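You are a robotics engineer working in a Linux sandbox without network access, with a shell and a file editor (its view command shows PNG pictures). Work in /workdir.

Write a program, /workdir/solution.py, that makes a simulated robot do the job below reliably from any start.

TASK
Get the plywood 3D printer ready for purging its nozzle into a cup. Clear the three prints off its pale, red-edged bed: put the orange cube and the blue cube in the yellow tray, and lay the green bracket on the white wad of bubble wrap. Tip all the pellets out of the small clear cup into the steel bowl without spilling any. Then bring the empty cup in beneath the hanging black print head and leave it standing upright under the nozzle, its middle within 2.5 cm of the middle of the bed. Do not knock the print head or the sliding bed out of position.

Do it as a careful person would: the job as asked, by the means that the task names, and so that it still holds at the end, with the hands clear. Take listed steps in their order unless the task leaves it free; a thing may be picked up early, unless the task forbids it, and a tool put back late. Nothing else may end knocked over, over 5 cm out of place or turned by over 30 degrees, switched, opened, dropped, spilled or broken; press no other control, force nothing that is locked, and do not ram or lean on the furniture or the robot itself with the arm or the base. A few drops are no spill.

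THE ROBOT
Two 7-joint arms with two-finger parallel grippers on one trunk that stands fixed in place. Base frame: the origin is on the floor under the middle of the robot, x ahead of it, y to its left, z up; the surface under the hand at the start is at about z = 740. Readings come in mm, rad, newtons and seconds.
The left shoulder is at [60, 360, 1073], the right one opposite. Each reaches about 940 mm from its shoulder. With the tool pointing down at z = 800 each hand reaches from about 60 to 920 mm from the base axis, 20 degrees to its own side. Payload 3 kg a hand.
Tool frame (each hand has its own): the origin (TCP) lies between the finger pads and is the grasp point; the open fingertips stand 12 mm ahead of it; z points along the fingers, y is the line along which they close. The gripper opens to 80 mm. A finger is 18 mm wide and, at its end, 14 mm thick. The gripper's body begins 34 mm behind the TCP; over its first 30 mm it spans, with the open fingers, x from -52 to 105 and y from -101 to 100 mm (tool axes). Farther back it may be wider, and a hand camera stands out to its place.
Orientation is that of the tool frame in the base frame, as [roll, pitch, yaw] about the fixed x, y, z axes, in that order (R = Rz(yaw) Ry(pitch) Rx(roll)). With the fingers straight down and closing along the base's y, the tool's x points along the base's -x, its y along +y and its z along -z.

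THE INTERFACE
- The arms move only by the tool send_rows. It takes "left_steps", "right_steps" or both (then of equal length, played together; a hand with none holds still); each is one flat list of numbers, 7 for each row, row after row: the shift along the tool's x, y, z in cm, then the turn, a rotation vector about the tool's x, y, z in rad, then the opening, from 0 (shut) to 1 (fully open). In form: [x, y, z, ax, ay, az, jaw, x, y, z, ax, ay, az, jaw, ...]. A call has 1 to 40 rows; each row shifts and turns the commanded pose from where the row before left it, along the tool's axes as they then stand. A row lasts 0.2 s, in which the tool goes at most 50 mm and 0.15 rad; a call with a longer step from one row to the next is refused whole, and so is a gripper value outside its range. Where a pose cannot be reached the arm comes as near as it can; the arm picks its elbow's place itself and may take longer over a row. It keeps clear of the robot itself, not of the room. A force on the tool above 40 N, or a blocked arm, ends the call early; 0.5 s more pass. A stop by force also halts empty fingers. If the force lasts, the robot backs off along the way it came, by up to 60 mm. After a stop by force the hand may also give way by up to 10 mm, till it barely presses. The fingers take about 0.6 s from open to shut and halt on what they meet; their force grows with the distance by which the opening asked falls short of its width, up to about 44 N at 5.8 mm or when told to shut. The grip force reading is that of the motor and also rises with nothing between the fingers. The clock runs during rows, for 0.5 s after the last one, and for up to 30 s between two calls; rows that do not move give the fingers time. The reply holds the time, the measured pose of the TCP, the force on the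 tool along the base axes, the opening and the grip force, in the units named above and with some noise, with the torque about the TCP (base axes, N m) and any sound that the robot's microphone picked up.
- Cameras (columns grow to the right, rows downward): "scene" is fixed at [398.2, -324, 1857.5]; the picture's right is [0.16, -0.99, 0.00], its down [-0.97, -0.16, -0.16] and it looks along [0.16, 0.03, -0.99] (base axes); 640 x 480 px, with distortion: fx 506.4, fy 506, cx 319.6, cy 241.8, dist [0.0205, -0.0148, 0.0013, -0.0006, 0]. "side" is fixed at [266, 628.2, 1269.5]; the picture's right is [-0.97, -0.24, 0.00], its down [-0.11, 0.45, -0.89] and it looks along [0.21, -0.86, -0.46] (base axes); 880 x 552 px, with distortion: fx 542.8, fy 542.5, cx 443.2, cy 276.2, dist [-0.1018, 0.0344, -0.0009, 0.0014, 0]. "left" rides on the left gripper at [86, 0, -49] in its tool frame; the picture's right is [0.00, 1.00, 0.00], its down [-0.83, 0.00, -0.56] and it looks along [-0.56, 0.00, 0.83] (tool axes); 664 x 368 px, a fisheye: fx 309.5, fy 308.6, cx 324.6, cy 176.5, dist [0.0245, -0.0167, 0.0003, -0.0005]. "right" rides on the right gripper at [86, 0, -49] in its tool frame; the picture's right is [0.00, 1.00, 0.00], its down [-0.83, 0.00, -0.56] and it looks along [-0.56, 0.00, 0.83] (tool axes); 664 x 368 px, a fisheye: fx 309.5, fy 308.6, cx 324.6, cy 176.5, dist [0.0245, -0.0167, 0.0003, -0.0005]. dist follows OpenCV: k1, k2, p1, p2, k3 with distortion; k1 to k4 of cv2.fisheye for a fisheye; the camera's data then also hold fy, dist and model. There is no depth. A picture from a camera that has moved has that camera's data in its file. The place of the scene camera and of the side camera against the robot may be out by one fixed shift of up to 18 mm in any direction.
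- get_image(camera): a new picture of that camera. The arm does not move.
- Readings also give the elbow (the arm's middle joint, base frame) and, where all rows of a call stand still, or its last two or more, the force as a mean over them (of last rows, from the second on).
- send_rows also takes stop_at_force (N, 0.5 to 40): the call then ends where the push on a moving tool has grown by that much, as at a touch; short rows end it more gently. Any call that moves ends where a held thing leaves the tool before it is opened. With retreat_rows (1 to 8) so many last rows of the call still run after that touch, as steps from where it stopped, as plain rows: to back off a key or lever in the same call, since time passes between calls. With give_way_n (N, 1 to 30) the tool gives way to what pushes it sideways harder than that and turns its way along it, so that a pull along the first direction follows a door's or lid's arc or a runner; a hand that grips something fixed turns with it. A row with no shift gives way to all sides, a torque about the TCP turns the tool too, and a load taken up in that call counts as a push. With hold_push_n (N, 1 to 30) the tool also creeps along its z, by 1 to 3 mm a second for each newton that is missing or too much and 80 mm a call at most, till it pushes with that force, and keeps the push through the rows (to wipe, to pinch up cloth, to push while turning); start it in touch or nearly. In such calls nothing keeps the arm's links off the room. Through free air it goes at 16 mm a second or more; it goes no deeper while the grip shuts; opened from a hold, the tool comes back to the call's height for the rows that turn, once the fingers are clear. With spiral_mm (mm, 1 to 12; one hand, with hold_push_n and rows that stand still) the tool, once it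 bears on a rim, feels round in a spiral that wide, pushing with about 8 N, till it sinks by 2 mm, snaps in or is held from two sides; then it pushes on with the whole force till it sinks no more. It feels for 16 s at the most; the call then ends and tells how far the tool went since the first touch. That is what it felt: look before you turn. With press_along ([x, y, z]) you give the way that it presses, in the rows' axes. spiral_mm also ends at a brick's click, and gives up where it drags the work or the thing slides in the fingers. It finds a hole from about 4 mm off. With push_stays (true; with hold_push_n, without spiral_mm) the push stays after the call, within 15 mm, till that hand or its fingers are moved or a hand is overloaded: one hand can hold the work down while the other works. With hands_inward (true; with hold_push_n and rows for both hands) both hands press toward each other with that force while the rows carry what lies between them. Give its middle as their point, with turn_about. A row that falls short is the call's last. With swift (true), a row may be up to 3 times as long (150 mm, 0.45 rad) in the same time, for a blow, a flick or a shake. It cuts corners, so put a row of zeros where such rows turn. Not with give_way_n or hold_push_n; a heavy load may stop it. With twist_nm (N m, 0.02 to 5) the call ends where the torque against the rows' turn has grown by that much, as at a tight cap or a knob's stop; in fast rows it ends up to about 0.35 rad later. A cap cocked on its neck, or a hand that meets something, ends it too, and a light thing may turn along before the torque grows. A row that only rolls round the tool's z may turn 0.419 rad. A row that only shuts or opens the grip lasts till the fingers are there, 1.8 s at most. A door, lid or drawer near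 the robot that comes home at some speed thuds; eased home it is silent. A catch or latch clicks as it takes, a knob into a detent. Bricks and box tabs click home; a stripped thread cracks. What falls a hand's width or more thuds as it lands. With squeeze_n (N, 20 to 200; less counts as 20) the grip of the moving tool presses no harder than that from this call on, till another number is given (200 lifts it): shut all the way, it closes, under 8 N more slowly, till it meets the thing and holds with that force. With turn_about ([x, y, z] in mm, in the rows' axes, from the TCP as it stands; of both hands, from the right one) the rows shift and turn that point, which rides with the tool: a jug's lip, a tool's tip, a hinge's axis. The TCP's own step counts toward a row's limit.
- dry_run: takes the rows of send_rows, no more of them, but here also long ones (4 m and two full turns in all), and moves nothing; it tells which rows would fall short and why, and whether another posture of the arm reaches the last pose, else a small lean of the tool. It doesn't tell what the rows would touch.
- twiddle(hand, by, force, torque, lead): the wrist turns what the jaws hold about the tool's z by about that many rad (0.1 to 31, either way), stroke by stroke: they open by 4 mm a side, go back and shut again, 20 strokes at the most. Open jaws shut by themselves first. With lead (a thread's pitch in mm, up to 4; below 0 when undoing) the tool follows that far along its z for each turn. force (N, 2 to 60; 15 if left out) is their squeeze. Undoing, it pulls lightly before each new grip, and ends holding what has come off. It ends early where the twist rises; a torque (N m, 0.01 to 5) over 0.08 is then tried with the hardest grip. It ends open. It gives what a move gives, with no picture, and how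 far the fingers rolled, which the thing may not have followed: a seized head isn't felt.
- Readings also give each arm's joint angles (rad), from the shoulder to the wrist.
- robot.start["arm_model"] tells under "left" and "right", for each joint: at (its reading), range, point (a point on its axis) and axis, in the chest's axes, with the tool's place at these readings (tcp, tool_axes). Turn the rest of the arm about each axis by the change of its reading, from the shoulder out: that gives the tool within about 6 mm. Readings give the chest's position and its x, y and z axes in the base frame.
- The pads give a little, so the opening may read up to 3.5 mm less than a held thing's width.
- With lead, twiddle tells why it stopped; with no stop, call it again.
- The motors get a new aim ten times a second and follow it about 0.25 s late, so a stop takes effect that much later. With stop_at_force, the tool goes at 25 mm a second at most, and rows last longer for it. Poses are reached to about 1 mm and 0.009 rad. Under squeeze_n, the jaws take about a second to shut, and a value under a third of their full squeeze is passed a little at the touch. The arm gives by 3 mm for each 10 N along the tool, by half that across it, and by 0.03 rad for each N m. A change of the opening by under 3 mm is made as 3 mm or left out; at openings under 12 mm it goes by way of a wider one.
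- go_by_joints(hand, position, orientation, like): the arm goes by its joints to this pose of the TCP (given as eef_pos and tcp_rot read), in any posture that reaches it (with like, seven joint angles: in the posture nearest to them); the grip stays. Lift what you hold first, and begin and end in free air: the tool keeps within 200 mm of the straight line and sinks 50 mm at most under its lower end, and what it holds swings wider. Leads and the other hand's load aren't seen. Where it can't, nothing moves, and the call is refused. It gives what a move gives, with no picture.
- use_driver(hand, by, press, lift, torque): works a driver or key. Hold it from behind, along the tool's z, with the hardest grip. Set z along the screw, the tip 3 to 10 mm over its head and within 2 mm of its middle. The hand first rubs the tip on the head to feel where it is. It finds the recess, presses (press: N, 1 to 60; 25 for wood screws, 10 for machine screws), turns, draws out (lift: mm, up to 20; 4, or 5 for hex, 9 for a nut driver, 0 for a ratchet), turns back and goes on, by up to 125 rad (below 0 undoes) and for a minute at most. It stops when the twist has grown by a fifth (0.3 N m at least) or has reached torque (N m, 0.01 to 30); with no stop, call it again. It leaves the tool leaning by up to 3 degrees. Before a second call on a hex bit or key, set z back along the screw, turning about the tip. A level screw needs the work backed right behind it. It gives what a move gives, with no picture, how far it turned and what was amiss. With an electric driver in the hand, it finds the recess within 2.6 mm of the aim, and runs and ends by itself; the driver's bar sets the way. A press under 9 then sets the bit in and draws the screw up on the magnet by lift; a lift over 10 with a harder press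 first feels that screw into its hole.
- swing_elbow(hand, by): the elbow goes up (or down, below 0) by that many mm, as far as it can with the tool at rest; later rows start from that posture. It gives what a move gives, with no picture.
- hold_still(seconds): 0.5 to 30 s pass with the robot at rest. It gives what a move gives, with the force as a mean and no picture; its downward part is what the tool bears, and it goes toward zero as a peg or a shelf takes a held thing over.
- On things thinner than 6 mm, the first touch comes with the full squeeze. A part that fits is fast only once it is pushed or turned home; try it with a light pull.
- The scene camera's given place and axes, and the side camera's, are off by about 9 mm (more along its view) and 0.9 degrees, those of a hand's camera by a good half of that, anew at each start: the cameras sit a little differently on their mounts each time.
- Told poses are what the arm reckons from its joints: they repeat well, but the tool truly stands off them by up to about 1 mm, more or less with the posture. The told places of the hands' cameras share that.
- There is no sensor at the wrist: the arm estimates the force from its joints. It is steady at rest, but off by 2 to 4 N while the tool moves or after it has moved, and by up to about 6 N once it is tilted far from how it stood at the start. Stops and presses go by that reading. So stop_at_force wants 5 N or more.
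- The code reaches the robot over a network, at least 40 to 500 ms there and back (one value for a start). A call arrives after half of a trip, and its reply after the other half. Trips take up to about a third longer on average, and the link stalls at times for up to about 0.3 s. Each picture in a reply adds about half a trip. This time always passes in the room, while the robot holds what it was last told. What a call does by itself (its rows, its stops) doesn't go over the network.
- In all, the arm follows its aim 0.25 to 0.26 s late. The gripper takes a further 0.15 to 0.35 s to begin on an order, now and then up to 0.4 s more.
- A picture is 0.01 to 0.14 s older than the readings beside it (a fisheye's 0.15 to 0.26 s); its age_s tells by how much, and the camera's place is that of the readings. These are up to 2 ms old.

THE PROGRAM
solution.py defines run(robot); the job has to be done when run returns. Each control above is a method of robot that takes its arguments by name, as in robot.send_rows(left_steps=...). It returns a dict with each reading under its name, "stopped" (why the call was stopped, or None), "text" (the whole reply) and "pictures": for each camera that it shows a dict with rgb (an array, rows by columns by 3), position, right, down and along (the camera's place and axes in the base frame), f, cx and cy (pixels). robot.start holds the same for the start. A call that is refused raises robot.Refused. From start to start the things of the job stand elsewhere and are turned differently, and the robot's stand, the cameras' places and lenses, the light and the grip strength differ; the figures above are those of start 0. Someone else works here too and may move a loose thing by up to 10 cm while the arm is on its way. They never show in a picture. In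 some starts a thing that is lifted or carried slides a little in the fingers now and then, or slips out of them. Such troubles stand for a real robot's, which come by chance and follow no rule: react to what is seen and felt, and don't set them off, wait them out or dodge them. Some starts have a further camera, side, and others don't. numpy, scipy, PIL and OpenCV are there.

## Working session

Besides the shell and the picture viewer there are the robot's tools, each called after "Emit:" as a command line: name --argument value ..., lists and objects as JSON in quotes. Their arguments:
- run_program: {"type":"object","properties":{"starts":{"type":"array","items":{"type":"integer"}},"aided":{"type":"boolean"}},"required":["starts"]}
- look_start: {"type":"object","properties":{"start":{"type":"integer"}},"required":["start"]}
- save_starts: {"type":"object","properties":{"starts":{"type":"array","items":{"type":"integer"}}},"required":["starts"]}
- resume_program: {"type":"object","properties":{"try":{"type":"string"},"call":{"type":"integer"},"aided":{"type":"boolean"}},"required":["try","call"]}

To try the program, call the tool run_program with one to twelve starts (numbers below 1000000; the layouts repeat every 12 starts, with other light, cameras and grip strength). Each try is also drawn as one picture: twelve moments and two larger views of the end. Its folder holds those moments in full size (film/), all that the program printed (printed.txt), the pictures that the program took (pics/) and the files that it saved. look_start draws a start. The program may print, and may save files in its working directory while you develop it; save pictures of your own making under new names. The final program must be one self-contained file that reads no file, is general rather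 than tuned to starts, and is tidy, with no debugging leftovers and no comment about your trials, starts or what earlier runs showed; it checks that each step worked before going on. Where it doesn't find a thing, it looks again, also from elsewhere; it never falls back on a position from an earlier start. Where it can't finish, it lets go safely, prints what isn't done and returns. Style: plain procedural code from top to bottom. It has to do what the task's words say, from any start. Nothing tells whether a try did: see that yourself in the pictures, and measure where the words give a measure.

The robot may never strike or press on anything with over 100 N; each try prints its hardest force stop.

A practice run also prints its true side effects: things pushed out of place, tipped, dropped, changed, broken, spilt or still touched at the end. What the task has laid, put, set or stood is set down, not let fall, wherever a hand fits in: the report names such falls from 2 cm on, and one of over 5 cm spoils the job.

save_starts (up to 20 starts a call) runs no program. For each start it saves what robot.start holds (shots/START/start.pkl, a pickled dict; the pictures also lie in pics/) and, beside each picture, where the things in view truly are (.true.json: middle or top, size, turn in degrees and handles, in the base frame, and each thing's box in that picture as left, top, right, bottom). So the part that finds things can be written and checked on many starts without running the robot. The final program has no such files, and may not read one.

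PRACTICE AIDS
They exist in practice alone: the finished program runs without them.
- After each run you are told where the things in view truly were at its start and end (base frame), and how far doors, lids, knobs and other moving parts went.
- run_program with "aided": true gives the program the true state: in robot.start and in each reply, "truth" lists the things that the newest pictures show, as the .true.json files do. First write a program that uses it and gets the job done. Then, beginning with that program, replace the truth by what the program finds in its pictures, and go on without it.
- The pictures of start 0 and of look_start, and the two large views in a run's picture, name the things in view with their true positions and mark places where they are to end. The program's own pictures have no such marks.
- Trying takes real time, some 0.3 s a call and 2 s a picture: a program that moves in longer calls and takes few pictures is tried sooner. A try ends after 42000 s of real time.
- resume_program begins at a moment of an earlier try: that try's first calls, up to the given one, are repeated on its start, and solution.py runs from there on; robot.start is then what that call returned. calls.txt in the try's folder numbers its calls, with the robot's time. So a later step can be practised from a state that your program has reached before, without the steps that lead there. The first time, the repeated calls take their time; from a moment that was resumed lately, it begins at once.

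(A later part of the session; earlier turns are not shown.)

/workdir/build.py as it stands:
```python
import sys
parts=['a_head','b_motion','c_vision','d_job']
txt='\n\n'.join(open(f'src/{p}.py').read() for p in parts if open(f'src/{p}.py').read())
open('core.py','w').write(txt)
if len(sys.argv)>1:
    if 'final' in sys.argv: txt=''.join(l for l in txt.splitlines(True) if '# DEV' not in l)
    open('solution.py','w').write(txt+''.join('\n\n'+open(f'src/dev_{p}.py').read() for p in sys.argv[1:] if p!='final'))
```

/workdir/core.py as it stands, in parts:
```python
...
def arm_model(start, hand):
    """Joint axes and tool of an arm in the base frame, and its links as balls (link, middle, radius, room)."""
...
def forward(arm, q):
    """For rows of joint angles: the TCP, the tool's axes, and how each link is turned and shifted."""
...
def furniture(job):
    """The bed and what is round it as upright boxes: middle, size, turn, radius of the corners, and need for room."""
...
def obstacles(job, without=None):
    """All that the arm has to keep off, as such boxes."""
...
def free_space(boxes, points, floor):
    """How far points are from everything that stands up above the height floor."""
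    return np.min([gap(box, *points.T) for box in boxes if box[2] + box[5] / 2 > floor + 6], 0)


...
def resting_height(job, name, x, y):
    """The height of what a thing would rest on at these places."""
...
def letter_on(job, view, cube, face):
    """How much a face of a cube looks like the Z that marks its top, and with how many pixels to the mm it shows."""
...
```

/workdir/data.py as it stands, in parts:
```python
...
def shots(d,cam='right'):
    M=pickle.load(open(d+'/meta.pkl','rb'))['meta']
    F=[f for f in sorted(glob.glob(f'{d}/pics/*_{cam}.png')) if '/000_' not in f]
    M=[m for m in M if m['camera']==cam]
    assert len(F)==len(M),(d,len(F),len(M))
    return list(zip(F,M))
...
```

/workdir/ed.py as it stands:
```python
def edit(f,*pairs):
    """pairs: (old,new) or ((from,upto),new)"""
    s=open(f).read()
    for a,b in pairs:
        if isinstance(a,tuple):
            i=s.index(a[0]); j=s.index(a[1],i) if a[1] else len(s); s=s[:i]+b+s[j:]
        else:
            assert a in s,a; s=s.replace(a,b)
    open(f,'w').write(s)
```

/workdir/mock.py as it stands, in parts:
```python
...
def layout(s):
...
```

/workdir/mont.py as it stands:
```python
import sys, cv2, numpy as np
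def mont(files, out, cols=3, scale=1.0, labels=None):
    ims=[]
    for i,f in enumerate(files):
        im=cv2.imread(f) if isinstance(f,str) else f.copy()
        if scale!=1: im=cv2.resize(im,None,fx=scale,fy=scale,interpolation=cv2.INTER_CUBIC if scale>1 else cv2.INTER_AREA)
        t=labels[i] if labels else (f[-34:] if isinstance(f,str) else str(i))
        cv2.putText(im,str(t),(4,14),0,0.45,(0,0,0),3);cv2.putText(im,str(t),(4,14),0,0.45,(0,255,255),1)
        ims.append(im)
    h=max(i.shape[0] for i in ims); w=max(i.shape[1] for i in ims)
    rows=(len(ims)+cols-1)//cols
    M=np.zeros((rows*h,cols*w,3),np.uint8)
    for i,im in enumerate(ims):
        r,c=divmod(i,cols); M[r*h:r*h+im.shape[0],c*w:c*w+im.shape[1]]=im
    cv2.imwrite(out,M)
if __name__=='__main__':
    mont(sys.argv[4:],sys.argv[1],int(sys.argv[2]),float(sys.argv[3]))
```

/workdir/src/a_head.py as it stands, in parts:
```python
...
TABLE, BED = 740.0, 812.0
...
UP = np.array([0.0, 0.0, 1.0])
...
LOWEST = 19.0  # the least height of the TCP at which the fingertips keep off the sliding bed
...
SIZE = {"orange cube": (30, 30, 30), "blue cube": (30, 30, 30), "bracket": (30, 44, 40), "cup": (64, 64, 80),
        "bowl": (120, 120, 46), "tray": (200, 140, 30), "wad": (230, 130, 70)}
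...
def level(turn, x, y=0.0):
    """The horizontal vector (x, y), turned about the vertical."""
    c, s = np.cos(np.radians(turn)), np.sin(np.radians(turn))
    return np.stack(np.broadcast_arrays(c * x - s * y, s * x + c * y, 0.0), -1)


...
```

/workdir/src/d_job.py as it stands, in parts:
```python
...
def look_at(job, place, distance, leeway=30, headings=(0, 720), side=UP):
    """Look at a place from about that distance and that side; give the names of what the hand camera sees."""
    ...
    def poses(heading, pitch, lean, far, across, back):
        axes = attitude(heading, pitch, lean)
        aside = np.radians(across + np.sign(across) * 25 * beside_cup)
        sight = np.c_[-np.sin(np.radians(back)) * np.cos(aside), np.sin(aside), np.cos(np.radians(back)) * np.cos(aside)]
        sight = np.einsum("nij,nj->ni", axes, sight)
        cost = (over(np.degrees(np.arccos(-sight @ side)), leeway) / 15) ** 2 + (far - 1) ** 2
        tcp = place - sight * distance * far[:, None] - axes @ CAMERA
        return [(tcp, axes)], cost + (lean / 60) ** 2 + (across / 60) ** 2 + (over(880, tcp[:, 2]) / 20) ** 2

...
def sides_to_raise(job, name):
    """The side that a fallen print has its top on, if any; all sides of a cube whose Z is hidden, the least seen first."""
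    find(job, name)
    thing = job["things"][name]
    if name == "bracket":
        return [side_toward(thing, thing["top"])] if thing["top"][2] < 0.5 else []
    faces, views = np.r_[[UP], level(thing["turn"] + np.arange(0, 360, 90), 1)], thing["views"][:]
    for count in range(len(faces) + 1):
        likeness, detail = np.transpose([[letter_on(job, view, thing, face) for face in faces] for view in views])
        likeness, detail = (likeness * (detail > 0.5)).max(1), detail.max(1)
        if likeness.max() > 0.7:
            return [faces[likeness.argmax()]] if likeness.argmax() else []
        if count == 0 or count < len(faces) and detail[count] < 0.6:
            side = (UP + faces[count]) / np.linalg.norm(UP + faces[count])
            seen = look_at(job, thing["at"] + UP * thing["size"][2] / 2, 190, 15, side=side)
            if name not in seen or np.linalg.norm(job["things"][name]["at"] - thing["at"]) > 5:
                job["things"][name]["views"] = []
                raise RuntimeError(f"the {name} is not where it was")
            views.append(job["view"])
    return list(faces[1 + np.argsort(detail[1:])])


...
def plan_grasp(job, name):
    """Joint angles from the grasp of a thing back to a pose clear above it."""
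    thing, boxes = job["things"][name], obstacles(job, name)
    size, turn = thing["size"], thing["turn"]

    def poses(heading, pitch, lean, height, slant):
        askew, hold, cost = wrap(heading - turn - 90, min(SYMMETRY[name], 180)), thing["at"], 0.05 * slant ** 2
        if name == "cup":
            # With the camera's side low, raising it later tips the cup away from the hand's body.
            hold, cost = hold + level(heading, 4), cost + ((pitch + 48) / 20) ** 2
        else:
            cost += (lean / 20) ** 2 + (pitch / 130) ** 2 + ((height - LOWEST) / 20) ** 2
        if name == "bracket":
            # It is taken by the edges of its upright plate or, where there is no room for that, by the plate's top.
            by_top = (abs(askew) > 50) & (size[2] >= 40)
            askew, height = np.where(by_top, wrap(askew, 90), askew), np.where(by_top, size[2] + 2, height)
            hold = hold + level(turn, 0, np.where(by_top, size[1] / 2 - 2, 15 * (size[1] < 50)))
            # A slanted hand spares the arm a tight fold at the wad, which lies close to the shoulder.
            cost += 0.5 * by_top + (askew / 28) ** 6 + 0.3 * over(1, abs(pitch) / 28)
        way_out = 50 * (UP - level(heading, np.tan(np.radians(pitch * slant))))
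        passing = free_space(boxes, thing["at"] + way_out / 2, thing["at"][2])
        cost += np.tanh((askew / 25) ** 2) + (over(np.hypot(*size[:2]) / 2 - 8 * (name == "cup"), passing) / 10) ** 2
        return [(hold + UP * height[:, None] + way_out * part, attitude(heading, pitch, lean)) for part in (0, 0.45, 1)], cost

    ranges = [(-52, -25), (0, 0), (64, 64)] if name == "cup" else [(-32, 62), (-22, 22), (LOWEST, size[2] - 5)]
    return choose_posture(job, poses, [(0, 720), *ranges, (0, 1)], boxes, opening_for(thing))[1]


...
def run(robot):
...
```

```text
truly, parts that move: plywood printer bed slides from -60 (shut) to 60 (open) mm: 60 at the start, 60 to 60 on the way, 60 at the end; plywood printer print head slides from -120 (shut) to 120 (open) mm: 0 at the start, 0 to 0 on the way, 0 at the end; plywood printer gantry slides from 0 (shut) to 250 (open) mm: 240 at the start, 240 to 240 on the way, 240 at the end; bike load selector dial turns from 0 (shut) to 120 (open) degrees: 0 at the start, 0 to 0 on the way, 0 at the end; plywood printer home button slides from 0 (shut) to 3 (open) mm: -0 at the start, -0 to -0 on the way, -0 at the end; plywood printer power switch turns from 0 (shut) to 50 (open) degrees: -0 at the start, -0 to -0 on the way, -0 at the end; bike desk clamp knob turns from 0 (shut) to 180 (open) degrees: 180 at the start, 180 to 180 on the way, 180 at the end; enclosure left door turns from 0 (shut) to 120 (open) degrees: 41 at the start, 41 to 41 on the way, 41 at the end
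 41.3 bed [ 745.6 -405.1  812. ] -0.2 [  3.9  -0.8 -12.7   0.    0.    0.2]
 67.9 MOVED orange cube [749.0, -365.0, 827.0] 0.0 -> [678.0, -315.0, 827.0] 0.0 0 tcp [ 727. -365.  885.]
      #36 saw orange cube [-68.  92. 812.] -91  fit 0.97/1.00 err [-1.  2.  0.] -1
122.5 lies orange cube [483.0, 176.0, 759.0] 0
Righting the blue cube: the blue cube is not where it was.
197.8 lies blue cube [416.0, 185.0, 759.0] 0
243.8 lies bracket [343.0, -432.0, 827.0] 6
320.4 flecks 0.18
320.4 flecks 10.06
352.8 lies cup [741.0, -407.0, 852.0] 0
Done.
cpu 70

start 30: the program ran to its end; ended at 386 s after 197 calls; force stops 0; side effects: none; picture: runs/012_start30/film.png
truly, at the start (base frame, mm): test cube middle [778.0, -332.0, 827.0], turned -82.0 degrees; kitting tray floor top [418.0, 185.0, 743.0], turned -26.0 degrees; test cube middle [663.0, -460.0, 827.0], turned 52.0 degrees; printed bracket middle [667.0, -340.0, 832.0], turned -167.0 degrees; wad of bubble wrap middle [337.0, -434.0, 775.0], turned -98.0 degrees; pellet cup middle [331.0, -115.0, 780.0], turned -53.0 degrees; sorting bowl middle [470.0, -10.0, 763.0], turned -90.0 degrees; plywood printer bed middle [745.0, -405.0, 804.0], slid to 60.0 (shut -60.0, open 60.0); bike load selector dial middle [236.0, -541.0, 1100.0], turned to 0.0 degrees (shut 0.0, open 120.0); small carton middle [471.0, -312.0, 782.0], turned -90.0 degrees; bike desk middle [128.0, -700.0, 1136.0], slid to -0.0 (shut 0.0, open 100.0); tape roll middle [436.0, -578.0, 752.0], turned -90.0 degrees; used glove middle [296.0, -614.0, 746.0], turned 110.0 degrees; bike desk clamp knob middle [90.0, -643.0, 847.0], turned to 180.0 degrees (shut 0.0, open 180.0); ear muffs middle [535.0, -573.0, 809.0], turned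 -20.0 degrees; plywood printer print head middle [726.0, -405.0, 1132.0], slid to 0.0 (shut -120.0, open 120.0)
truly, at the end (base frame, mm): test cube middle [417.0, 183.0, 759.0], turned -96.0 degrees; kitting tray floor top [418.0, 185.0, 743.0], turned -26.0 degrees; test cube middle [369.0, 209.0, 759.0], turned 62.0 degrees; printed bracket middle [338.0, -427.0, 827.0], turned 89.0 degrees; wad of bubble wrap middle [337.0, -434.0, 775.0], turned -98.0 degrees; pellet cup middle [740.0, -406.0, 852.0], turned 110.0 degrees; sorting bowl middle [470.0, -10.0, 763.0], turned -90.0 degrees; plywood printer bed middle [745.0, -405.0, 804.0], slid to 60.0 (shut -60.0, open 60.0); small carton middle [471.0, -312.0, 782.0], turned -90.0 degrees; plywood printer power switch middle [789.0, -233.0, 1034.0], turned to -0.0 degrees (shut 0.0, open 50.0); plywood printer print head middle [726.0, -405.0, 1132.0], slid to 0.0 (shut -120.0, open 120.0); plywood printer gantry middle [759.0, -410.0, 1130.0], slid to 240.0 (shut 0.0, open 250.0); bike load selector dial middle [236.0, -541.0, 1100.0], turned to 0.0 degrees (shut 0.0, open 120.0)
truly, parts that move: plywood printer bed slides from -60 (shut) to 60 (open) mm: 60 at the start, 60 to 60 on the way, 60 at the end; bike load selector dial turns from 0 (shut) to 120 (open) degrees: 0 at the start, 0 to 0 on the way, 0 at the end; bike desk slides from 0 (shut) to 100 (open) mm: -0 at the start, -0 to -0 on the way, -0 at the end; bike desk clamp knob turns from 0 (shut) to 180 (open) degrees: 180 at the start, 180 to 180 on the way, 180 at the end; plywood printer print head slides from -120 (shut) to 120 (open) mm: 0 at the start, 0 to 0 on the way, 0 at the end; plywood printer gantry slides from 0 (shut)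 to 250 (open) mm: 240 at the start, 240 to 240 on the way, 240 at the end; plywood printer power switch turns from 0 (shut) to 50 (open) degrees: -0 at the start, -0 to -0 on the way, -0 at the end; plywood printer home button slides from 0 (shut) to 3 (open) mm: -0 at the start, -0 to -0 on the way, -0 at the end
 38.2 bed [ 745.2 -407.   812. ] 0.1 [ 1.4 -5.2 -8.5 -1.  -0.8  0. ]
113.3 57 dev elbow 5 wrist 33 [-0.12, 0.61, 0.14, 2.05, -0.06, -0.19, -3.29] [-0.11, 0.609, 0.084, 2.039, -0.34, -0.19, -3.016]
151.7 lies orange cube [417.0, 183.0, 759.0] 0
206.0 lies blue cube [369.0, 209.0, 759.0] 0
      #112 saw wad [-412.  -35.  740.] 78  fit 0.68/0.44 err [-4. -8.  0.] -4
263.5 lies bracket [338.0, -427.0, 827.0] 6
345.2 flecks 0.12
345.2 flecks 9.74
375.9 lies cup [740.0, -406.0, 852.0] 0
Done.
cpu 85

start 31: the program ran to its end; ended at 412 s after 217 calls; force stops 0; side effects: none; picture: runs/012_start31/film.png
truly, at the start (base frame, mm): test cube middle [736.0, -517.0, 827.0], turned 89.0 degrees; kitting tray floor top [471.0, 156.0, 743.0], turned 14.0 degrees; test cube middle [787.0, -460.0, 827.0], turned -37.0 degrees; printed bracket middle [759.0, -295.0, 832.0], turned -60.0 degrees; wad of bubble wrap middle [337.0, -434.0, 775.0], turned -98.0 degrees; pellet cup middle [378.0, -221.0, 780.0], turned 113.0 degrees; sorting bowl middle [419.0, -32.0, 763.0], turned 81.0 degrees; plywood printer bed middle [745.0, -405.0, 804.0], slid to 60.0 (shut -60.0, open 60.0); bike load selector dial middle [236.0, -541.0, 1100.0], turned to 0.0 degrees (shut 0.0, open 120.0); small carton middle [471.0, -312.0, 782.0], turned -90.0 degrees; plywood printer power switch middle [789.0, -233.0, 1034.0], turned to -0.0 degrees (shut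 0.0, open 50.0); packed sleeping bag middle [885.0, 50.0, 1103.0], turned -90.0 degrees; kitting tray middle [471.0, 156.0, 755.0], turned 14.0 degrees; bike desk middle [128.0, -700.0, 1136.0], slid to -0.0 (shut 0.0, open 100.0); camping carton middle [845.0, 70.0, 849.0], turned -90.0 degrees; tape roll middle [436.0, -578.0, 752.0], turned -90.0 degrees
truly, at the end (base frame, mm): test cube middle [472.0, 157.0, 759.0], turned 171.0 degrees; kitting tray floor top [471.0, 156.0, 743.0], turned 14.0 degrees; test cube middle [419.0, 144.0, 759.0], turned 13.0 degrees; printed bracket middle [341.0, -430.0, 827.0], turned 103.0 degrees; wad of bubble wrap middle [338.0, -433.0, 775.0], turned -98.0 degrees; pellet cup middle [741.0, -406.0, 852.0], turned 154.0 degrees; sorting bowl middle [419.0, -32.0, 763.0], turned 81.0 degrees; plywood printer bed middle [745.0, -405.0, 804.0], slid to 60.0 (shut -60.0, open 60.0); small carton middle [471.0, -312.0, 782.0], turned -90.0 degrees; plywood printer power switch middle [789.0, -233.0, 1034.0], turned to -0.0 degrees (shut 0.0, open 50.0); plywood printer print head middle [726.0, -405.0, 1132.0], slid to 0.0 (shut -120.0, open 120.0); plywood printer gantry middle [759.0, -410.0, 1130.0], slid to 240.0 (shut 0.0, open 250.0); kitting tray middle [471.0, 156.0, 755.0], turned 14.0 degrees
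truly, parts that move: plywood printer bed slides from -60 (shut) to 60 (open) mm: 60 at the start, 60 to 60 on the way, 60 at the end; bike load selector dial turns from 0 (shut) to 120 (open) degrees: 0 at the start, 0 to 0 on the way, 0 at the end; plywood printer power switch turns from 0 (shut) to 50 (open) degrees: -0 at the start, -0 to -0 on the way, -0 at the end; bike desk slides from 0 (shut) to 100 (open) mm: -0 at the start, -0 to -0 on the way, -0 at the end; bike desk clamp knob turns from 0 (shut) to 180 (open) degrees: 180 at the start, 180 to 180 on the way, 180 at the end; plywood printer print head slides from -120 (shut) to 120 (open) mm: 0 at the start, 0 to 0 on the way, 0 at the end; plywood printer gantry slides from 0 (shut) to 250 (open) mm: 240 at the start, 240 to 240 on the way, 240 at the end; enclosure left door turns from 0 (shut) to 120 (open) degrees: 41 at the start, 41 to 41 on the way, 41 at the end
 41.0 bed [ 744.6 -405.7  812. ] -0.5 [ 1.6  4.8 -7.8 -0.3  0.3  0.1]
104.4 lies orange cube [472.0, 157.0, 759.0] 0
Righting the blue cube: the blue cube is not where it was.
176.9 lies blue cube [419.0, 144.0, 759.0] 0
200.7 MOVED bracket [759.0, -295.0, 832.0] -60.0 -> [692.0, -315.0, 832.0] -60.0 0 tcp [ 745. -303.  892.]
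      #119 saw bracket [-54.  91. 812.] -60  fit 0.98/1.00 err [-1.  0. -0.] -0
266.5 lies bracket [341.0, -430.0, 827.0] 6
367.9 flecks 0.17
367.9 flecks 10.11
400.4 lies cup [741.0, -406.0, 852.0] 0
Done.
cpu 68

start 32: the program ran to its end; ended at 315 s after 170 calls; force stops 0; side effects: none; picture: runs/012_start32/film.png
truly, at the start (base frame, mm): test cube middle [768.0, -495.0, 827.0], turned -7.0 degrees; kitting tray floor top [399.0, 99.0, 743.0], turned 20.0 degrees; test cube middle [710.0, -537.0, 827.0], turned -168.0 degrees; printed bracket middle [587.0, -515.0, 832.0], turned 14.0 degrees; wad of bubble wrap middle [287.0, -534.0, 775.0], turned -98.0 degrees; pellet cup middle [348.0, -263.0, 780.0], turned 93.0 degrees; sorting bowl middle [389.0, -96.0, 763.0], turned 113.0 degrees; plywood printer bed middle [695.0, -505.0, 804.0], slid to 60.0 (shut -60.0, open 60.0); bike load selector dial middle [186.0, -641.0, 1100.0], turned to 0.0 degrees (shut 0.0, open 120.0); plywood printer print head middle [676.0, -505.0, 1132.0], slid to 0.0 (shut -120.0, open 120.0); packed sleeping bag middle [834.0, -50.0, 1103.0], turned -90.0 degrees; kitting tray middle [399.0, 99.0, 755.0], turned 20.0 degrees; small carton middle [421.0, -412.0, 782.0], turned -90.0 degrees; plywood printer gantry middle [709.0, -510.0, 1130.0], slid to 240.0 (shut 0.0, open 250.0); camping carton middle [795.0, -30.0, 849.0], turned -90.0 degrees; plywood printer power switch middle [739.0, -333.0, 1034.0], turned to -0.0 degrees (shut 0.0, open 50.0)
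truly, at the end (base frame, mm): test cube middle [403.0, 97.0, 759.0], turned -2.0 degrees; kitting tray floor top [399.0, 99.0, 743.0], turned 20.0 degrees; test cube middle [352.0, 81.0, 759.0], turned -157.0 degrees; printed bracket middle [278.0, -532.0, 826.0], turned -83.0 degrees; wad of bubble wrap middle [287.0, -534.0, 775.0], turned -98.0 degrees; pellet cup middle [688.0, -498.0, 852.0], turned -173.0 degrees; sorting bowl middle [389.0, -96.0, 763.0], turned 113.0 degrees; plywood printer bed middle [695.0, -505.0, 804.0], slid to 60.0 (shut -60.0, open 60.0); small carton middle [421.0, -412.0, 782.0], turned -90.0 degrees; plywood printer power switch middle [739.0, -333.0, 1034.0], turned to -0.0 degrees (shut 0.0, open 50.0); plywood printer print head middle [676.0, -505.0, 1132.0], slid to 0.0 (shut -120.0, open 120.0); plywood printer gantry middle [709.0, -510.0, 1130.0], slid to 240.0 (shut 0.0, open 250.0)
truly, parts that move: plywood printer bed slides from -60 (shut) to 60 (open) mm: 60 at the start, 60 to 60 on the way, 60 at the end; bike load selector dial turns from 0 (shut) to 120 (open) degrees: 0 at the start, 0 to 0 on the way, 0 at the end; plywood printer print head slides from -120 (shut) to 120 (open) mm: 0 at the start, 0 to 0 on the way, 0 at the end; plywood printer gantry slides from 0 (shut) to 250 (open) mm: 240 at the start, 240 to 240 on the way, 240 at the end; plywood printer power switch turns from 0 (shut) to 50 (open) degrees: -0 at the start, -0 to -0 on the way, -0 at the end; plywood printer home button slides from 0 (shut) to 3 (open) mm: -0 at the start, -0 to -0 on the way, -0 at the end; bike desk clamp knob turns from 0 (shut) to 180 (open) degrees: 180 at the start, 180 to 180 on the way, 180 at the end; enclosure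 left door turns from 0 (shut) to 120 (open) degrees: 41 at the start, 41 to 41 on the way, 41 at the end
 36.2 bed [ 694.8 -505.2  812. ] 0.2 [-3.  -0.5  8.1  0.2 -0.3  0.5]
 99.4 lies orange cube [403.0, 97.0, 759.0] 0
149.1 lies blue cube [352.0, 81.0, 759.0] 0
196.1 lies bracket [278.0, -532.0, 826.0] 6
271.5 flecks 0.15
271.5 flecks 9.16
286.1 #155 send_rows stopped in row 8 (right hand): the force on the tool changed by as much as was asked; the commanded pose now lies on the row's line, as far along as the tool got [686.8, -502.7, 879.6] [-0.7, 0.5, 2.5] 61.6 {}
303.5 lies cup [688.0, -498.0, 852.0] 0
Done.
cpu 53

start 33: the program ran to its end; ended at 267 s after 155 calls; force stops 0; side effects: none; picture: runs/012_start33/film.png
truly, at the start (base frame, mm): test cube middle [665.0, -411.0, 827.0], turned 90.0 degrees; kitting tray floor top [470.0, 130.0, 743.0], turned 0.0 degrees; test cube middle [738.0, -369.0, 827.0], turned -46.0 degrees; printed bracket middle [646.0, -354.0, 832.0], turned -57.0 degrees; wad of bubble wrap middle [337.0, -484.0, 775.0], turned -98.0 degrees; pellet cup middle [358.0, -18.0, 780.0], turned 73.0 degrees; sorting bowl middle [393.0, -190.0, 763.0], turned -151.0 degrees; plywood printer bed middle [745.0, -455.0, 804.0], slid to 60.0 (shut -60.0, open 60.0); bike load selector dial middle [236.0, -591.0, 1100.0], turned to 0.0 degrees (shut 0.0, open 120.0); plywood printer print head middle [726.0, -455.0, 1132.0], slid to 0.0 (shut -120.0, open 120.0); plywood printer gantry middle [759.0, -460.0, 1130.0], slid to 240.0 (shut 0.0, open 250.0); small carton middle [471.0, -362.0, 782.0], turned -90.0 degrees; ear muffs middle [535.0, -623.0, 809.0], turned -20.0 degrees; plywood printer power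 switch middle [789.0, -283.0, 1034.0], turned to -0.0 degrees (shut 0.0, open 50.0); kitting tray middle [470.0, 130.0, 755.0], turned 0.0 degrees; filament feed tube middle [536.0, -779.0, 1250.0]
truly, at the end (base frame, mm): test cube middle [467.0, 125.0, 759.0], turned -57.0 degrees; kitting tray floor top [470.0, 130.0, 743.0], turned 0.0 degrees; test cube middle [516.0, 138.0, 759.0], turned -76.0 degrees; printed bracket middle [335.0, -467.0, 827.0], turned 86.0 degrees; wad of bubble wrap middle [337.0, -484.0, 775.0], turned -98.0 degrees; pellet cup middle [742.0, -457.0, 852.0], turned -114.0 degrees; sorting bowl middle [393.0, -190.0, 763.0], turned -151.0 degrees; plywood printer bed middle [745.0, -455.0, 804.0], slid to 60.0 (shut -60.0, open 60.0); small carton middle [471.0, -362.0, 782.0], turned -90.0 degrees; plywood printer power switch middle [789.0, -283.0, 1034.0], turned to -0.0 degrees (shut 0.0, open 50.0); plywood printer print head middle [726.0, -455.0, 1132.0], slid to 0.0 (shut -120.0, open 120.0); plywood printer gantry middle [759.0, -460.0, 1130.0], slid to 240.0 (shut 0.0, open 250.0); bike load selector dial middle [236.0, -591.0, 1100.0], turned to 0.0 degrees (shut 0.0, open 120.0)
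truly, parts that move: plywood printer bed slides from -60 (shut) to 60 (open) mm: 60 at the start, 60 to 60 on the way, 60 at the end; bike load selector dial turns from 0 (shut) to 120 (open) degrees: 0 at the start, 0 to 0 on the way, 0 at the end; plywood printer print head slides from -120 (shut) to 120 (open) mm: 0 at the start, 0 to 0 on the way, 0 at the end; plywood printer gantry slides from 0 (shut) to 250 (open) mm: 240 at the start, 240 to 240 on the way, 240 at the end; plywood printer power switch turns from 0 (shut) to 50 (open) degrees: -0 at the start, -0 to -0 on the way, -0 at the end; plywood printer home button slides from 0 (shut) to 3 (open) mm: -0 at the start, -0 to -0 on the way, -0 at the end; bike desk clamp knob turns from 0 (shut) to 180 (open) degrees: 180 at the start, 180 to 180 on the way, 180 at the end; enclosure left door turns from 0 (shut) to 120 (open) degrees: 41 at the start, 41 to 41 on the way, 41 at the end
 34.2 bed [ 745.9 -456.2  812. ] -0.3 [-6.4  0.6  6.2 -0.3  0.5 -0.2]
 88.1 lies orange cube [467.0, 125.0, 759.0] 0
123.3 in hand blue cube off [ 3.3  0.8 -3.5] tilt 1/2
134.3 lies blue cube [516.0, 138.0, 759.0] 0
169.6 lies bracket [335.0, -467.0, 827.0] 6
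234.8 flecks 0.19
234.8 flecks 8.37
257.6 lies cup [742.0, -457.0, 852.0] 0
Done.
cpu 62

start 34: the program ran to its end; ended at 327 s after 172 calls; force stops 0; side effects: none; picture: runs/012_start34/film.png
truly, at the start (base frame, mm): test cube middle [750.0, -362.0, 827.0], turned -56.0 degrees; kitting tray floor top [421.0, 168.0, 743.0], turned -118.0 degrees; test cube middle [668.0, -348.0, 827.0], turned -76.0 degrees; printed bracket middle [624.0, -417.0, 832.0], turned -33.0 degrees; wad of bubble wrap middle [337.0, -434.0, 775.0], turned -98.0 degrees; pellet cup middle [324.0, -153.0, 780.0], turned -47.0 degrees; sorting bowl middle [466.0, -37.0, 763.0], turned -170.0 degrees; plywood printer bed middle [745.0, -405.0, 804.0], slid to 60.0 (shut -60.0, open 60.0); bike load selector dial middle [236.0, -541.0, 1100.0], turned to 0.0 degrees (shut 0.0, open 120.0); small carton middle [471.0, -312.0, 782.0], turned -90.0 degrees; kitting tray middle [421.0, 168.0, 755.0], turned -118.0 degrees; bike desk middle [128.0, -700.0, 1136.0], slid to -0.0 (shut 0.0, open 100.0); tape roll middle [436.0, -578.0, 752.0], turned -90.0 degrees; used glove middle [296.0, -614.0, 746.0], turned 110.0 degrees; plywood printer print head middle [726.0, -405.0, 1132.0], slid to 0.0 (shut -120.0, open 120.0); ear muffs middle [535.0, -573.0, 809.0], turned -20.0 degrees
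truly, at the end (base frame, mm): test cube middle [425.0, 171.0, 759.0], turned 1.0 degrees; kitting tray floor top [421.0, 168.0, 743.0], turned -118.0 degrees; test cube middle [398.0, 124.0, 759.0], turned 75.0 degrees; printed bracket middle [328.0, -434.0, 826.0], turned -84.0 degrees; wad of bubble wrap middle [337.0, -434.0, 775.0], turned -98.0 degrees; pellet cup middle [740.0, -405.0, 852.0], turned 34.0 degrees; sorting bowl middle [466.0, -37.0, 763.0], turned -170.0 degrees; plywood printer bed middle [745.0, -405.0, 804.0], slid to 60.0 (shut -60.0, open 60.0); small carton middle [471.0, -312.0, 782.0], turned -90.0 degrees; plywood printer power switch middle [789.0, -233.0, 1034.0], turned to -0.0 degrees (shut 0.0, open 50.0); plywood printer print head middle [726.0, -405.0, 1132.0], slid to 0.0 (shut -120.0, open 120.0); plywood printer gantry middle [759.0, -410.0, 1130.0], slid to 240.0 (shut 0.0, open 250.0)
truly, parts that move: plywood printer bed slides from -60 (shut) to 60 (open) mm: 60 at the start, 60 to 60 on the way, 60 at the end; bike load selector dial turns from 0 (shut) to 120 (open) degrees: 0 at the start, 0 to 0 on the way, 0 at the end; bike desk slides from 0 (shut) to 100 (open) mm: -0 at the start, -0 to -0 on the way, -0 at the end; plywood printer print head slides from -120 (shut) to 120 (open) mm: 0 at the start, 0 to 0 on the way, 0 at the end; bike desk clamp knob turns from 0 (shut) to 180 (open) degrees: 180 at the start, 180 to 180 on the way, 180 at the end; plywood printer gantry slides from 0 (shut) to 250 (open) mm: 240 at the start, 240 to 240 on the way, 240 at the end; plywood printer power switch turns from 0 (shut) to 50 (open) degrees: -0 at the start, -0 to -0 on the way, -0 at the end; enclosure left door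 turns from 0 (shut) to 120 (open) degrees: 41 at the start, 41 to 41 on the way, 41 at the end
 37.3 bed [ 744.7 -404.7  812. ] 0.0 [-3.9 -5.9 -3.3 -0.2  0.3  0.1]
 90.4 #49 send_rows stopped in row 8 (right hand): the force on the tool changed by as much as was asked; the commanded pose now lies on the row's line, as far along as the tool got [425.0, 170.5, 768.8] [-1.9, -0.5, -0.8] 29.9 {}
 98.3 lies orange cube [425.0, 171.0, 759.0] 0
143.6 lies blue cube [398.0, 124.0, 759.0] 0
186.9 in hand bracket off [-0.2 -3.3 -1.6] tilt 2/2
200.1 lies bracket [328.0, -434.0, 826.0] 6
282.7 flecks 0.12
282.7 flecks 9.68
314.9 lies cup [740.0, -405.0, 852.0] 0
Done.
cpu 58

start 35: the program ran to its end; ended at 346 s after 206 calls; force stops 0; side effects: none; picture: runs/012_start35/film.png
truly, at the start (base frame, mm): test cube middle [663.0, -473.0, 827.0], turned 67.0 degrees; kitting tray floor top [397.0, 147.0, 743.0], turned -174.0 degrees; test cube middle [676.0, -549.0, 827.0], turned 124.0 degrees; printed bracket middle [578.0, -509.0, 832.0], turned -95.0 degrees; wad of bubble wrap middle [287.0, -484.0, 775.0], turned -98.0 degrees; pellet cup middle [349.0, -216.0, 780.0], turned -105.0 degrees; sorting bowl middle [406.0, -38.0, 763.0], turned -128.0 degrees; plywood printer bed middle [695.0, -455.0, 804.0], slid to 60.0 (shut -60.0, open 60.0); bike load selector dial middle [186.0, -591.0, 1100.0], turned to 0.0 degrees (shut 0.0, open 120.0); packed sleeping bag middle [835.0, 0.0, 1103.0], turned -90.0 degrees; kitting tray middle [397.0, 147.0, 755.0], turned -174.0 degrees; small carton middle [421.0, -362.0, 782.0], turned -90.0 degrees; camping carton middle [795.0, 20.0, 849.0], turned -90.0 degrees; plywood printer power switch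 middle [739.0, -283.0, 1034.0], turned to -0.0 degrees (shut 0.0, open 50.0); plywood printer print head middle [676.0, -455.0, 1132.0], slid to 0.0 (shut -120.0, open 120.0); bike desk middle [78.0, -750.0, 1136.0], slid to -0.0 (shut 0.0, open 100.0)
truly, at the end (base frame, mm): test cube middle [406.0, 140.0, 759.0], turned -153.0 degrees; kitting tray floor top [397.0, 147.0, 743.0], turned -174.0 degrees; test cube middle [346.0, 139.0, 759.0], turned -173.0 degrees; printed bracket middle [283.0, -467.0, 827.0], turned -159.0 degrees; wad of bubble wrap middle [287.0, -484.0, 775.0], turned -98.0 degrees; pellet cup middle [687.0, -449.0, 852.0], turned -11.0 degrees; sorting bowl middle [406.0, -38.0, 763.0], turned -128.0 degrees; plywood printer bed middle [695.0, -455.0, 804.0], slid to 59.9 (shut -60.0, open 60.0); small carton middle [421.0, -362.0, 782.0], turned -90.0 degrees; plywood printer print head middle [676.0, -455.0, 1132.0], slid to 0.0 (shut -120.0, open 120.0); plywood printer gantry middle [709.0, -460.0, 1130.0], slid to 240.0 (shut 0.0, open 250.0)
truly, parts that move: plywood printer bed slides from -60 (shut) to 60 (open) mm: 60 at the start, 59.9 to 60 on the way, 59.9 at the end; bike load selector dial turns from 0 (shut) to 120 (open) degrees: 0 at the start, 0 to 0 on the way, 0 at the end; plywood printer power switch turns from 0 (shut) to 50 (open) degrees: -0 at the start, -0 to -0 on the way, -0 at the end; plywood printer print head slides from -120 (shut) to 120 (open) mm: 0 at the start, 0 to 0 on the way, 0 at the end; bike desk slides from 0 (shut) to 100 (open) mm: -0 at the start, -0 to -0 on the way, -0 at the end; plywood printer gantry slides from 0 (shut) to 250 (open) mm: 240 at the start, 240 to 240 on the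 way, 240 at the end; enclosure left door turns from 0 (shut) to 120 (open) degrees: 41 at the start, 41 to 41 on the way, 41 at the end; bike desk clamp knob turns from 0 (shut) to 180 (open) degrees: 180 at the start, 180 to 180 on the way, 180 at the end
 32.6 bed [ 695.2 -455.1  812. ] 0.1 [-0.5  4.2  0.1  0.4 -0.2 -0.3]
 88.2 lies orange cube [406.0, 140.0, 759.0] 0
133.3 lies blue cube [346.0, 139.0, 759.0] 0
Clearing the bracket: the arm has no room there.
Clearing the bracket: the arm has no room there.
Clearing the bracket: the arm has no room there.
Clearing the bracket: the arm has no room there.
Clearing the bracket: the arm has no room there.
176.2 lies bracket [436.0, -159.0, 760.0] 0
232.6 lies bracket [283.0, -467.0, 827.0] 6
304.4 flecks 0.12
304.4 flecks 10.13
319.7 #189 send_rows stopped in row 7 (right hand): the force on the tool changed by as much as was asked; the commanded pose now lies on the row's line, as far along as the tool got [688.1, -451.9, 881.5] [1.7, -1.0, 2.7] 62.1 {}
335.8 lies cup [687.0, -449.0, 852.0] 0
Done.
cpu 76
```

```bash
cd /workdir; head -24 runs/012_start27/printed.txt | cut -c1-220; grep -B14 -A3 "left the tool" runs/012_start27/log.txt | cut -c1-170 | head -60
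```

```text
 40.2 bed [ 745.7 -455.2  812. ] -0.1 [3.5 0.5 1.  0.  0.4 0.2]
103.1 lies orange cube [481.0, 124.0, 759.0] 0
131.4 #70 go_by_joints stopped (right hand): the held thing left the tool; the commanded pose is now the measured one [578.4, -344.4, 888.7] [0.9, -0.6, 0.8] 1.3 {'heard': 'thud'}
Clearing the blue cube: the blue cube slipped out of the fingers.
140.3 lies blue cube [533.0, -374.0, 755.0] 90
      #75 saw blue cube [-213.   80.  740.] -156  fit 0.94/1.00 err [-0. -1.  0.] 1
Righting the blue cube: the blue cube is not where it was.
Righting the blue cube: the blue cube is not where it was.
Righting the blue cube: the blue cube is not where it was.
Clearing the blue cube: the arm has no room there.
Righting the blue cube: the blue cube is not where it was.
Righting the blue cube: the blue cube is not where it was.
Righting the blue cube: the blue cube is not where it was.
Clearing the blue cube: the arm has no room there.
Righting the blue cube: the blue cube is not where it was.
Righting the blue cube: the blue cube is not where it was.
Righting the blue cube: the blue cube is not where it was.
Clearing the blue cube: the arm has no room there.
Righting the blue cube: the blue cube is not where it was.
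Righting the blue cube: the blue cube is not where it was.
Righting the blue cube: the blue cube is not where it was.
Clearing the blue cube: the arm has no room there.
534.9 lies bracket [345.0, -480.0, 828.0] 6
Righting the blue cube: the blue cube is not where it was.
106.4 #58 send [481.7, 125.5, 819.3] w54.1 F[-1.6, -0.3, 0.0] q[0.5, 0.62, 0.34, 2.08, 0.1, 0.15, -0.69]  
    plan_grasp [511.9 -17.    1.   21.7   0.4]
109.4 #59 go_b [445.6, 165.4, 1111.6] w54.1 F[0.9, 0.2, -0.2] q[0.47, 0.06, 0.47, 2.13, 0.2, 0.35, -0.2] dev elbow 1 wrist 1 
111.1 #60 go_b [567.9, -121.1, 977.5] w54.1 F[-0.7, -0.3, 1.7] q[0.23, 0.06, 0.21, 2.36, 0.08, 0.44, -0.15] dev elbow 2 wrist 2 
112.7 #61 go_b [500.1, -393.7, 877.8] w54.1 F[0.7, 1.5, 0.7] q[0.18, 0.06, -0.25, 2.58, -0.02, 0.52, -0.13] dev elbow 1 wrist 1 
114.7 #62 go_b [700.0, -566.6, 884.2] w54.1 F[-1.0, -0.7, -0.9] q[0.13, 0.57, -0.44, 1.95, 0.35, 0.41, -0.02] dev elbow 2 wrist 2 
      #64 saw blue cube [ -40. -113.  812.] -29  fit 0.94/1.00 err [ 0.  0. -0.] -0
      #64 saw bracket [ 28.  35. 812.] -89  fit 0.83/1.00 err [ 1.  1. -0.] 0
122.0 #65 send [705.5, -568.8, 832.3] w54.1 F[0.2, -0.3, 1.3] q[0.08, 0.68, -0.37, 1.9, 0.39, 0.34, -0.05]  
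124.5 #66 send [705.5, -568.6, 832.5] w29.9 F[0.2, -0.2, 1.2] q[0.08, 0.68, -0.37, 1.9, 0.39, 0.34, -0.05]  
126.7 #67 send [699.2, -566.8, 885.2] w29.9 F[-0.3, -0.7, 0.0] q[0.13, 0.56, -0.44, 1.95, 0.34, 0.41, -0.01]  
    plan_setting [184.2   0.4 -39.1   0.4]
129.2 #68 go_b [622.6, -512.8, 884.2] w29.9 F[0.3, -0.8, -0.4] q[0.24, 0.37, -0.48, 2.2, 0.24, 0.48, -0.21] dev elbow 1 wrist 1 
131.4 #69 go_b [532.5, -456.3, 873.4] w29.9 F[-0.8, -1.6, 0.4] q[0.33, 0.19, -0.51, 2.45, 0.14, 0.55, -0.39] dev elbow 2 wrist 2 
132.9 #70 go_b [578.4, -344.4, 888.7] w1.3 F[0.9, -0.6, 0.8] q[0.48, 0.21, -0.43, 2.37, 0.06, 0.53, -0.09] dev elbow 7 wrist 13 stopped (right hand): the held thing left 
131.4 #70 go_by_joints stopped (right hand): the held thing left the tool; the commanded pose is now the measured one [578.4, -344.4, 888.7] [0.9, -0.6, 0.8] 1.3 {'heard'
134.9 #71 send [578.4, -346.5, 888.2] w80.1 F[-1.5, -0.2, 1.2] q[0.48, 0.21, -0.43, 2.37, 0.06, 0.53, -0.09]  
    look_at [657.1  24.7  -5.1   1.1   0.8  32.3]
137.0 #72 go_b [575.0, -318.3, 906.7] w80.1 F[-1.0, 0.4, -0.6] q[-0.0, 0.18, 0.12, 2.31, -0.32, 0.71, -0.73] dev elbow 1 wrist 1 
```

```bash
cd /workdir; cat g1.py; python3 - <<'E'
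import data as D
S=D.shots('runs/012_start27'); print([(f[-13:-10],m['n']) for f,m in S[7:16]])
import subprocess; subprocess.run(['python3','mont.py','tmp/m.png','2','1']+[f for f,m in S if 74<m['n']][:4])
E
```

```text
import os; os.environ['OMP_NUM_THREADS']=os.environ['OPENBLAS_NUM_THREADS']='1'
import pickle,numpy as np,core as C,sys
from multiprocessing import Pool
st=pickle.load(open('shots/0/start.pkl','rb')); arm=C.arm_model(st,'right'); PR=eval(sys.argv[1]); LR=eval(sys.argv[2])
def one(a):
    bed,x,y=a; job=dict(arm=arm,reply=st,things={},held=None,bed=dict(at=np.r_[bed,812.],turn=0.)); B=C.obstacles(job); out=[]
    for h in range(0,180,30):
        def poses(flip,pitch,lean,slant):
            hh=h+180*(flip>0); ax=C.attitude(hh,pitch,lean); tcp=job['bed']['at']+[x,y,22]; way=float(sys.argv[3])*(C.UP-C.level(hh,np.tan(np.radians(pitch*slant))))
            return [(tcp+way*p,ax) for p in(0,1)],(lean/40)**2
        try:
            s,q=C.choose_posture(job,poses,[(-1,1),PR,LR,(0,1)],B,56,(),500); out.append('%3.1f(%3.0f,%3.0f,%4.1f)'%(min(C.crowding(arm,q,B,56).min(),9),s[1],s[2],q[0,4]))
        except RuntimeError: out.append('  -              ')
    return '%s %4d %4d  %s'%(bed,x,y,' '.join(out))
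for r in Pool(2).imap(one,[(b,x,y) for b in((745,-455),) for x in(10,45,80) for y in(-115,-50,30,110)]): print(r)
print(arm['low'],arm['high'])
[('073', 57), ('082', 64), ('096', 75), ('103', 81), ('108', 85), ('113', 89), ('118', 93), ('122', 96), ('125', 99)]
```

View /workdir/tmp/m.png

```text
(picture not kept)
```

```bash
cd /workdir; python3 - <<'E'
from ed import edit
edit('src/d_job.py',
(('    faces, views = np.r_[[UP]','    return list(faces[1 +'),'''    views = list(thing["views"])
    for count in range(6):
        faces = np.r_[[UP], level(thing["turn"] % 90 + np.arange(0, 360, 90), 1)]
        likeness, detail = np.transpose([[letter_on(job, view, thing, face) for face in faces] for view in views])
        likeness, detail = (likeness * (detail > 0.5)).max(1), detail.max(1)
        if likeness.max() > 0.7:
            return [faces[likeness.argmax()]] if likeness.argmax() else []
        if count == 0 or count < len(faces) and detail[count] < 0.6:
            side = (UP + faces[count]) / np.linalg.norm(UP + faces[count])
            if name in look_at(job, thing["at"] + UP * thing["size"][2] / 2, 190, 15, side=side):
                thing, views = job["things"][name], views + [job["view"]]
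            elif count == 0:
                thing["views"] = []
                raise RuntimeError(f"the {name} is not where it was")
'''),
('''        tcp = place - sight * distance''','''        cost += free_space(furniture(job), place - sight * np.reshape((30, 60, 90), (3, 1, 1)), TABLE).min(1) < 8
        tcp = place - sight * distance'''),
('(LOWEST, size[2] - 5)','(LOWEST, size[2] + 4)'))
E
python3 build.py; cat > g2.py <<'E'
"""map of the places on the table from which a dropped print can be picked: g2.py layout name"""
import mock,core as C,pickle,numpy as np,sys
from multiprocessing import Pool
s=int(sys.argv[1]); name=sys.argv[2]; st=pickle.load(open(f'shots/{s}/start.pkl','rb')); arm=C.arm_model(st,'right'); bed,W=mock.layout(s)
for n in C.PRINTS: W.pop(n)
job=dict(arm=arm,reply=st,things=W,held=None,bed=dict(at=bed,turn=0.))
def one(a):
    at=np.r_[bed[:2]+a,740.]; W.pop(name,0); at[2]=C.resting_height(job,name,at[:1],at[1:2])[0]
    if C.free_space(C.obstacles(job),(at+C.UP*15)[None],at[2])[0]<17: return ' ##'
    W[name]=dict(at=at,turn=np.random.uniform(0,360),size=C.SIZE[name],views=[1])
    try: q=C.plan_grasp(job,name); return '%3.0f'%(C.forward(arm,q)[0][0,2]-at[2]) if at[2]<742 else '  ^'
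    except RuntimeError: return '  -'
Y=range(660,-200,-30); X=range(-20,-480,-30); R=iter(Pool(2).map(one,[(x,y) for x in X for y in Y],4))
print('    ',''.join('%3d'%(y//10) for y in Y))
for x in X: print('%4d'%x,''.join(next(R) for y in Y))
E
time timeout 570 python3 g2.py 3 'blue cube'
```

```text
      66 63 60 57 54 51 48 45 42 39 36 33 30 27 24 21 18 15 12  9  6  3  0 -3 -6 -9-12-15-18
 -20   - ## ## ## ## ## ## ## ## ## ## ## ##  -  - 28  - ##  ^  ^  ^  ^  ^  ^  ^  ^  ^ ##  -
 -50   - ## ## ## ## ## ## ## ## ## ## ## ## 32 26 31 33 ##  ^  ^  ^  ^  ^  ^  ^  ^  ^ ## 32
 -80   - ## ## ## ## ## ## ## ## ## ## ## ## 20 22 30 29 ##  ^  ^  ^  ^  ^  ^  ^  ^  ^ ## 33
-110  24 25 25 30 25 30 30 30 30 30 29 30 22 28 22 24 29 ##  ^  ^  ^  ^  ^  ^  ^  ^  ^ ##  -
-140  22 29 22 21 21 23 23 25 24 23 26 22 21 20 19 22 ## ##  ^  ^  ^  ^  ^  ^  ^  ^  ^ ## ##
-170  ## ## ## ## ## ## 23 19 21 21 20 20 21 19 20 23 ## ## ## ## ## ## ## ## ## ## ## ## ##
-200  ##  ^  ^  ^  ^ ## 23 19 22 20 21 20 19 20 21 22 23 33 34  - 34 34 28 25 23  - ## ## ##
-230  ##  ^  ^  ^  ^ ## 25 20 20 22 21 19 19 24 24 25 27 ## ## ## ## ## 33 32 24 29 ## ## ##
-260  ##  ^  ^  ^  ^ ## 20 19 ## ## ## ## 19 24 25 23 33  ^  ^  ^  ^  ^ 33 25 32 34 ## ## ##
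-290  ##  ^  ^  ^  ^ ## 22 19 ## ## ## ## 26 28 ## ##  -  ^  ^  ^  ^  ^ 33 34 34 34 ##  - ##
-320  ##  ^  ^  ^  ^ ## 26 ## ## ## ## ## 30 ## ## ##  - ## ## ## ## ##  - 32 33 28 ##  ^  -
-350  ##  ^  ^  ^  ^ ## 21 19 ## ## ## ## 29 ## ## ## 33 29 33 ##  ^  ^  ^  ^  ^ ## ##  ^  -
-380  ## ## ## ## ## ## 22 21 ## ## ## 27 23 26 20 22 27 33 27 ##  ^  ^  ^  ^  ^  ^  ^ ##  -
-410  19 19 20 21 19 19 19 19 22 22 21 21 21 22 22 20 23 25 22 ##  ^  ^  ^  ^  ^  ^  ^ ##  -
-440  20 19 20 21 20 19 20 19 19 19 22 21 21 20 22 21 23 19 21  ^  ^  ^  ^  ^  ^  ^  ^ ##  -
-470  19 20 20 21 19 20 21 22 19 21 21 19 21 24 19 22 22 19 21 22 ## ## ##  ^  ^  ^  ^  -  -
real	2m2.243s
user	3m38.740s
sys	0m20.384s
```

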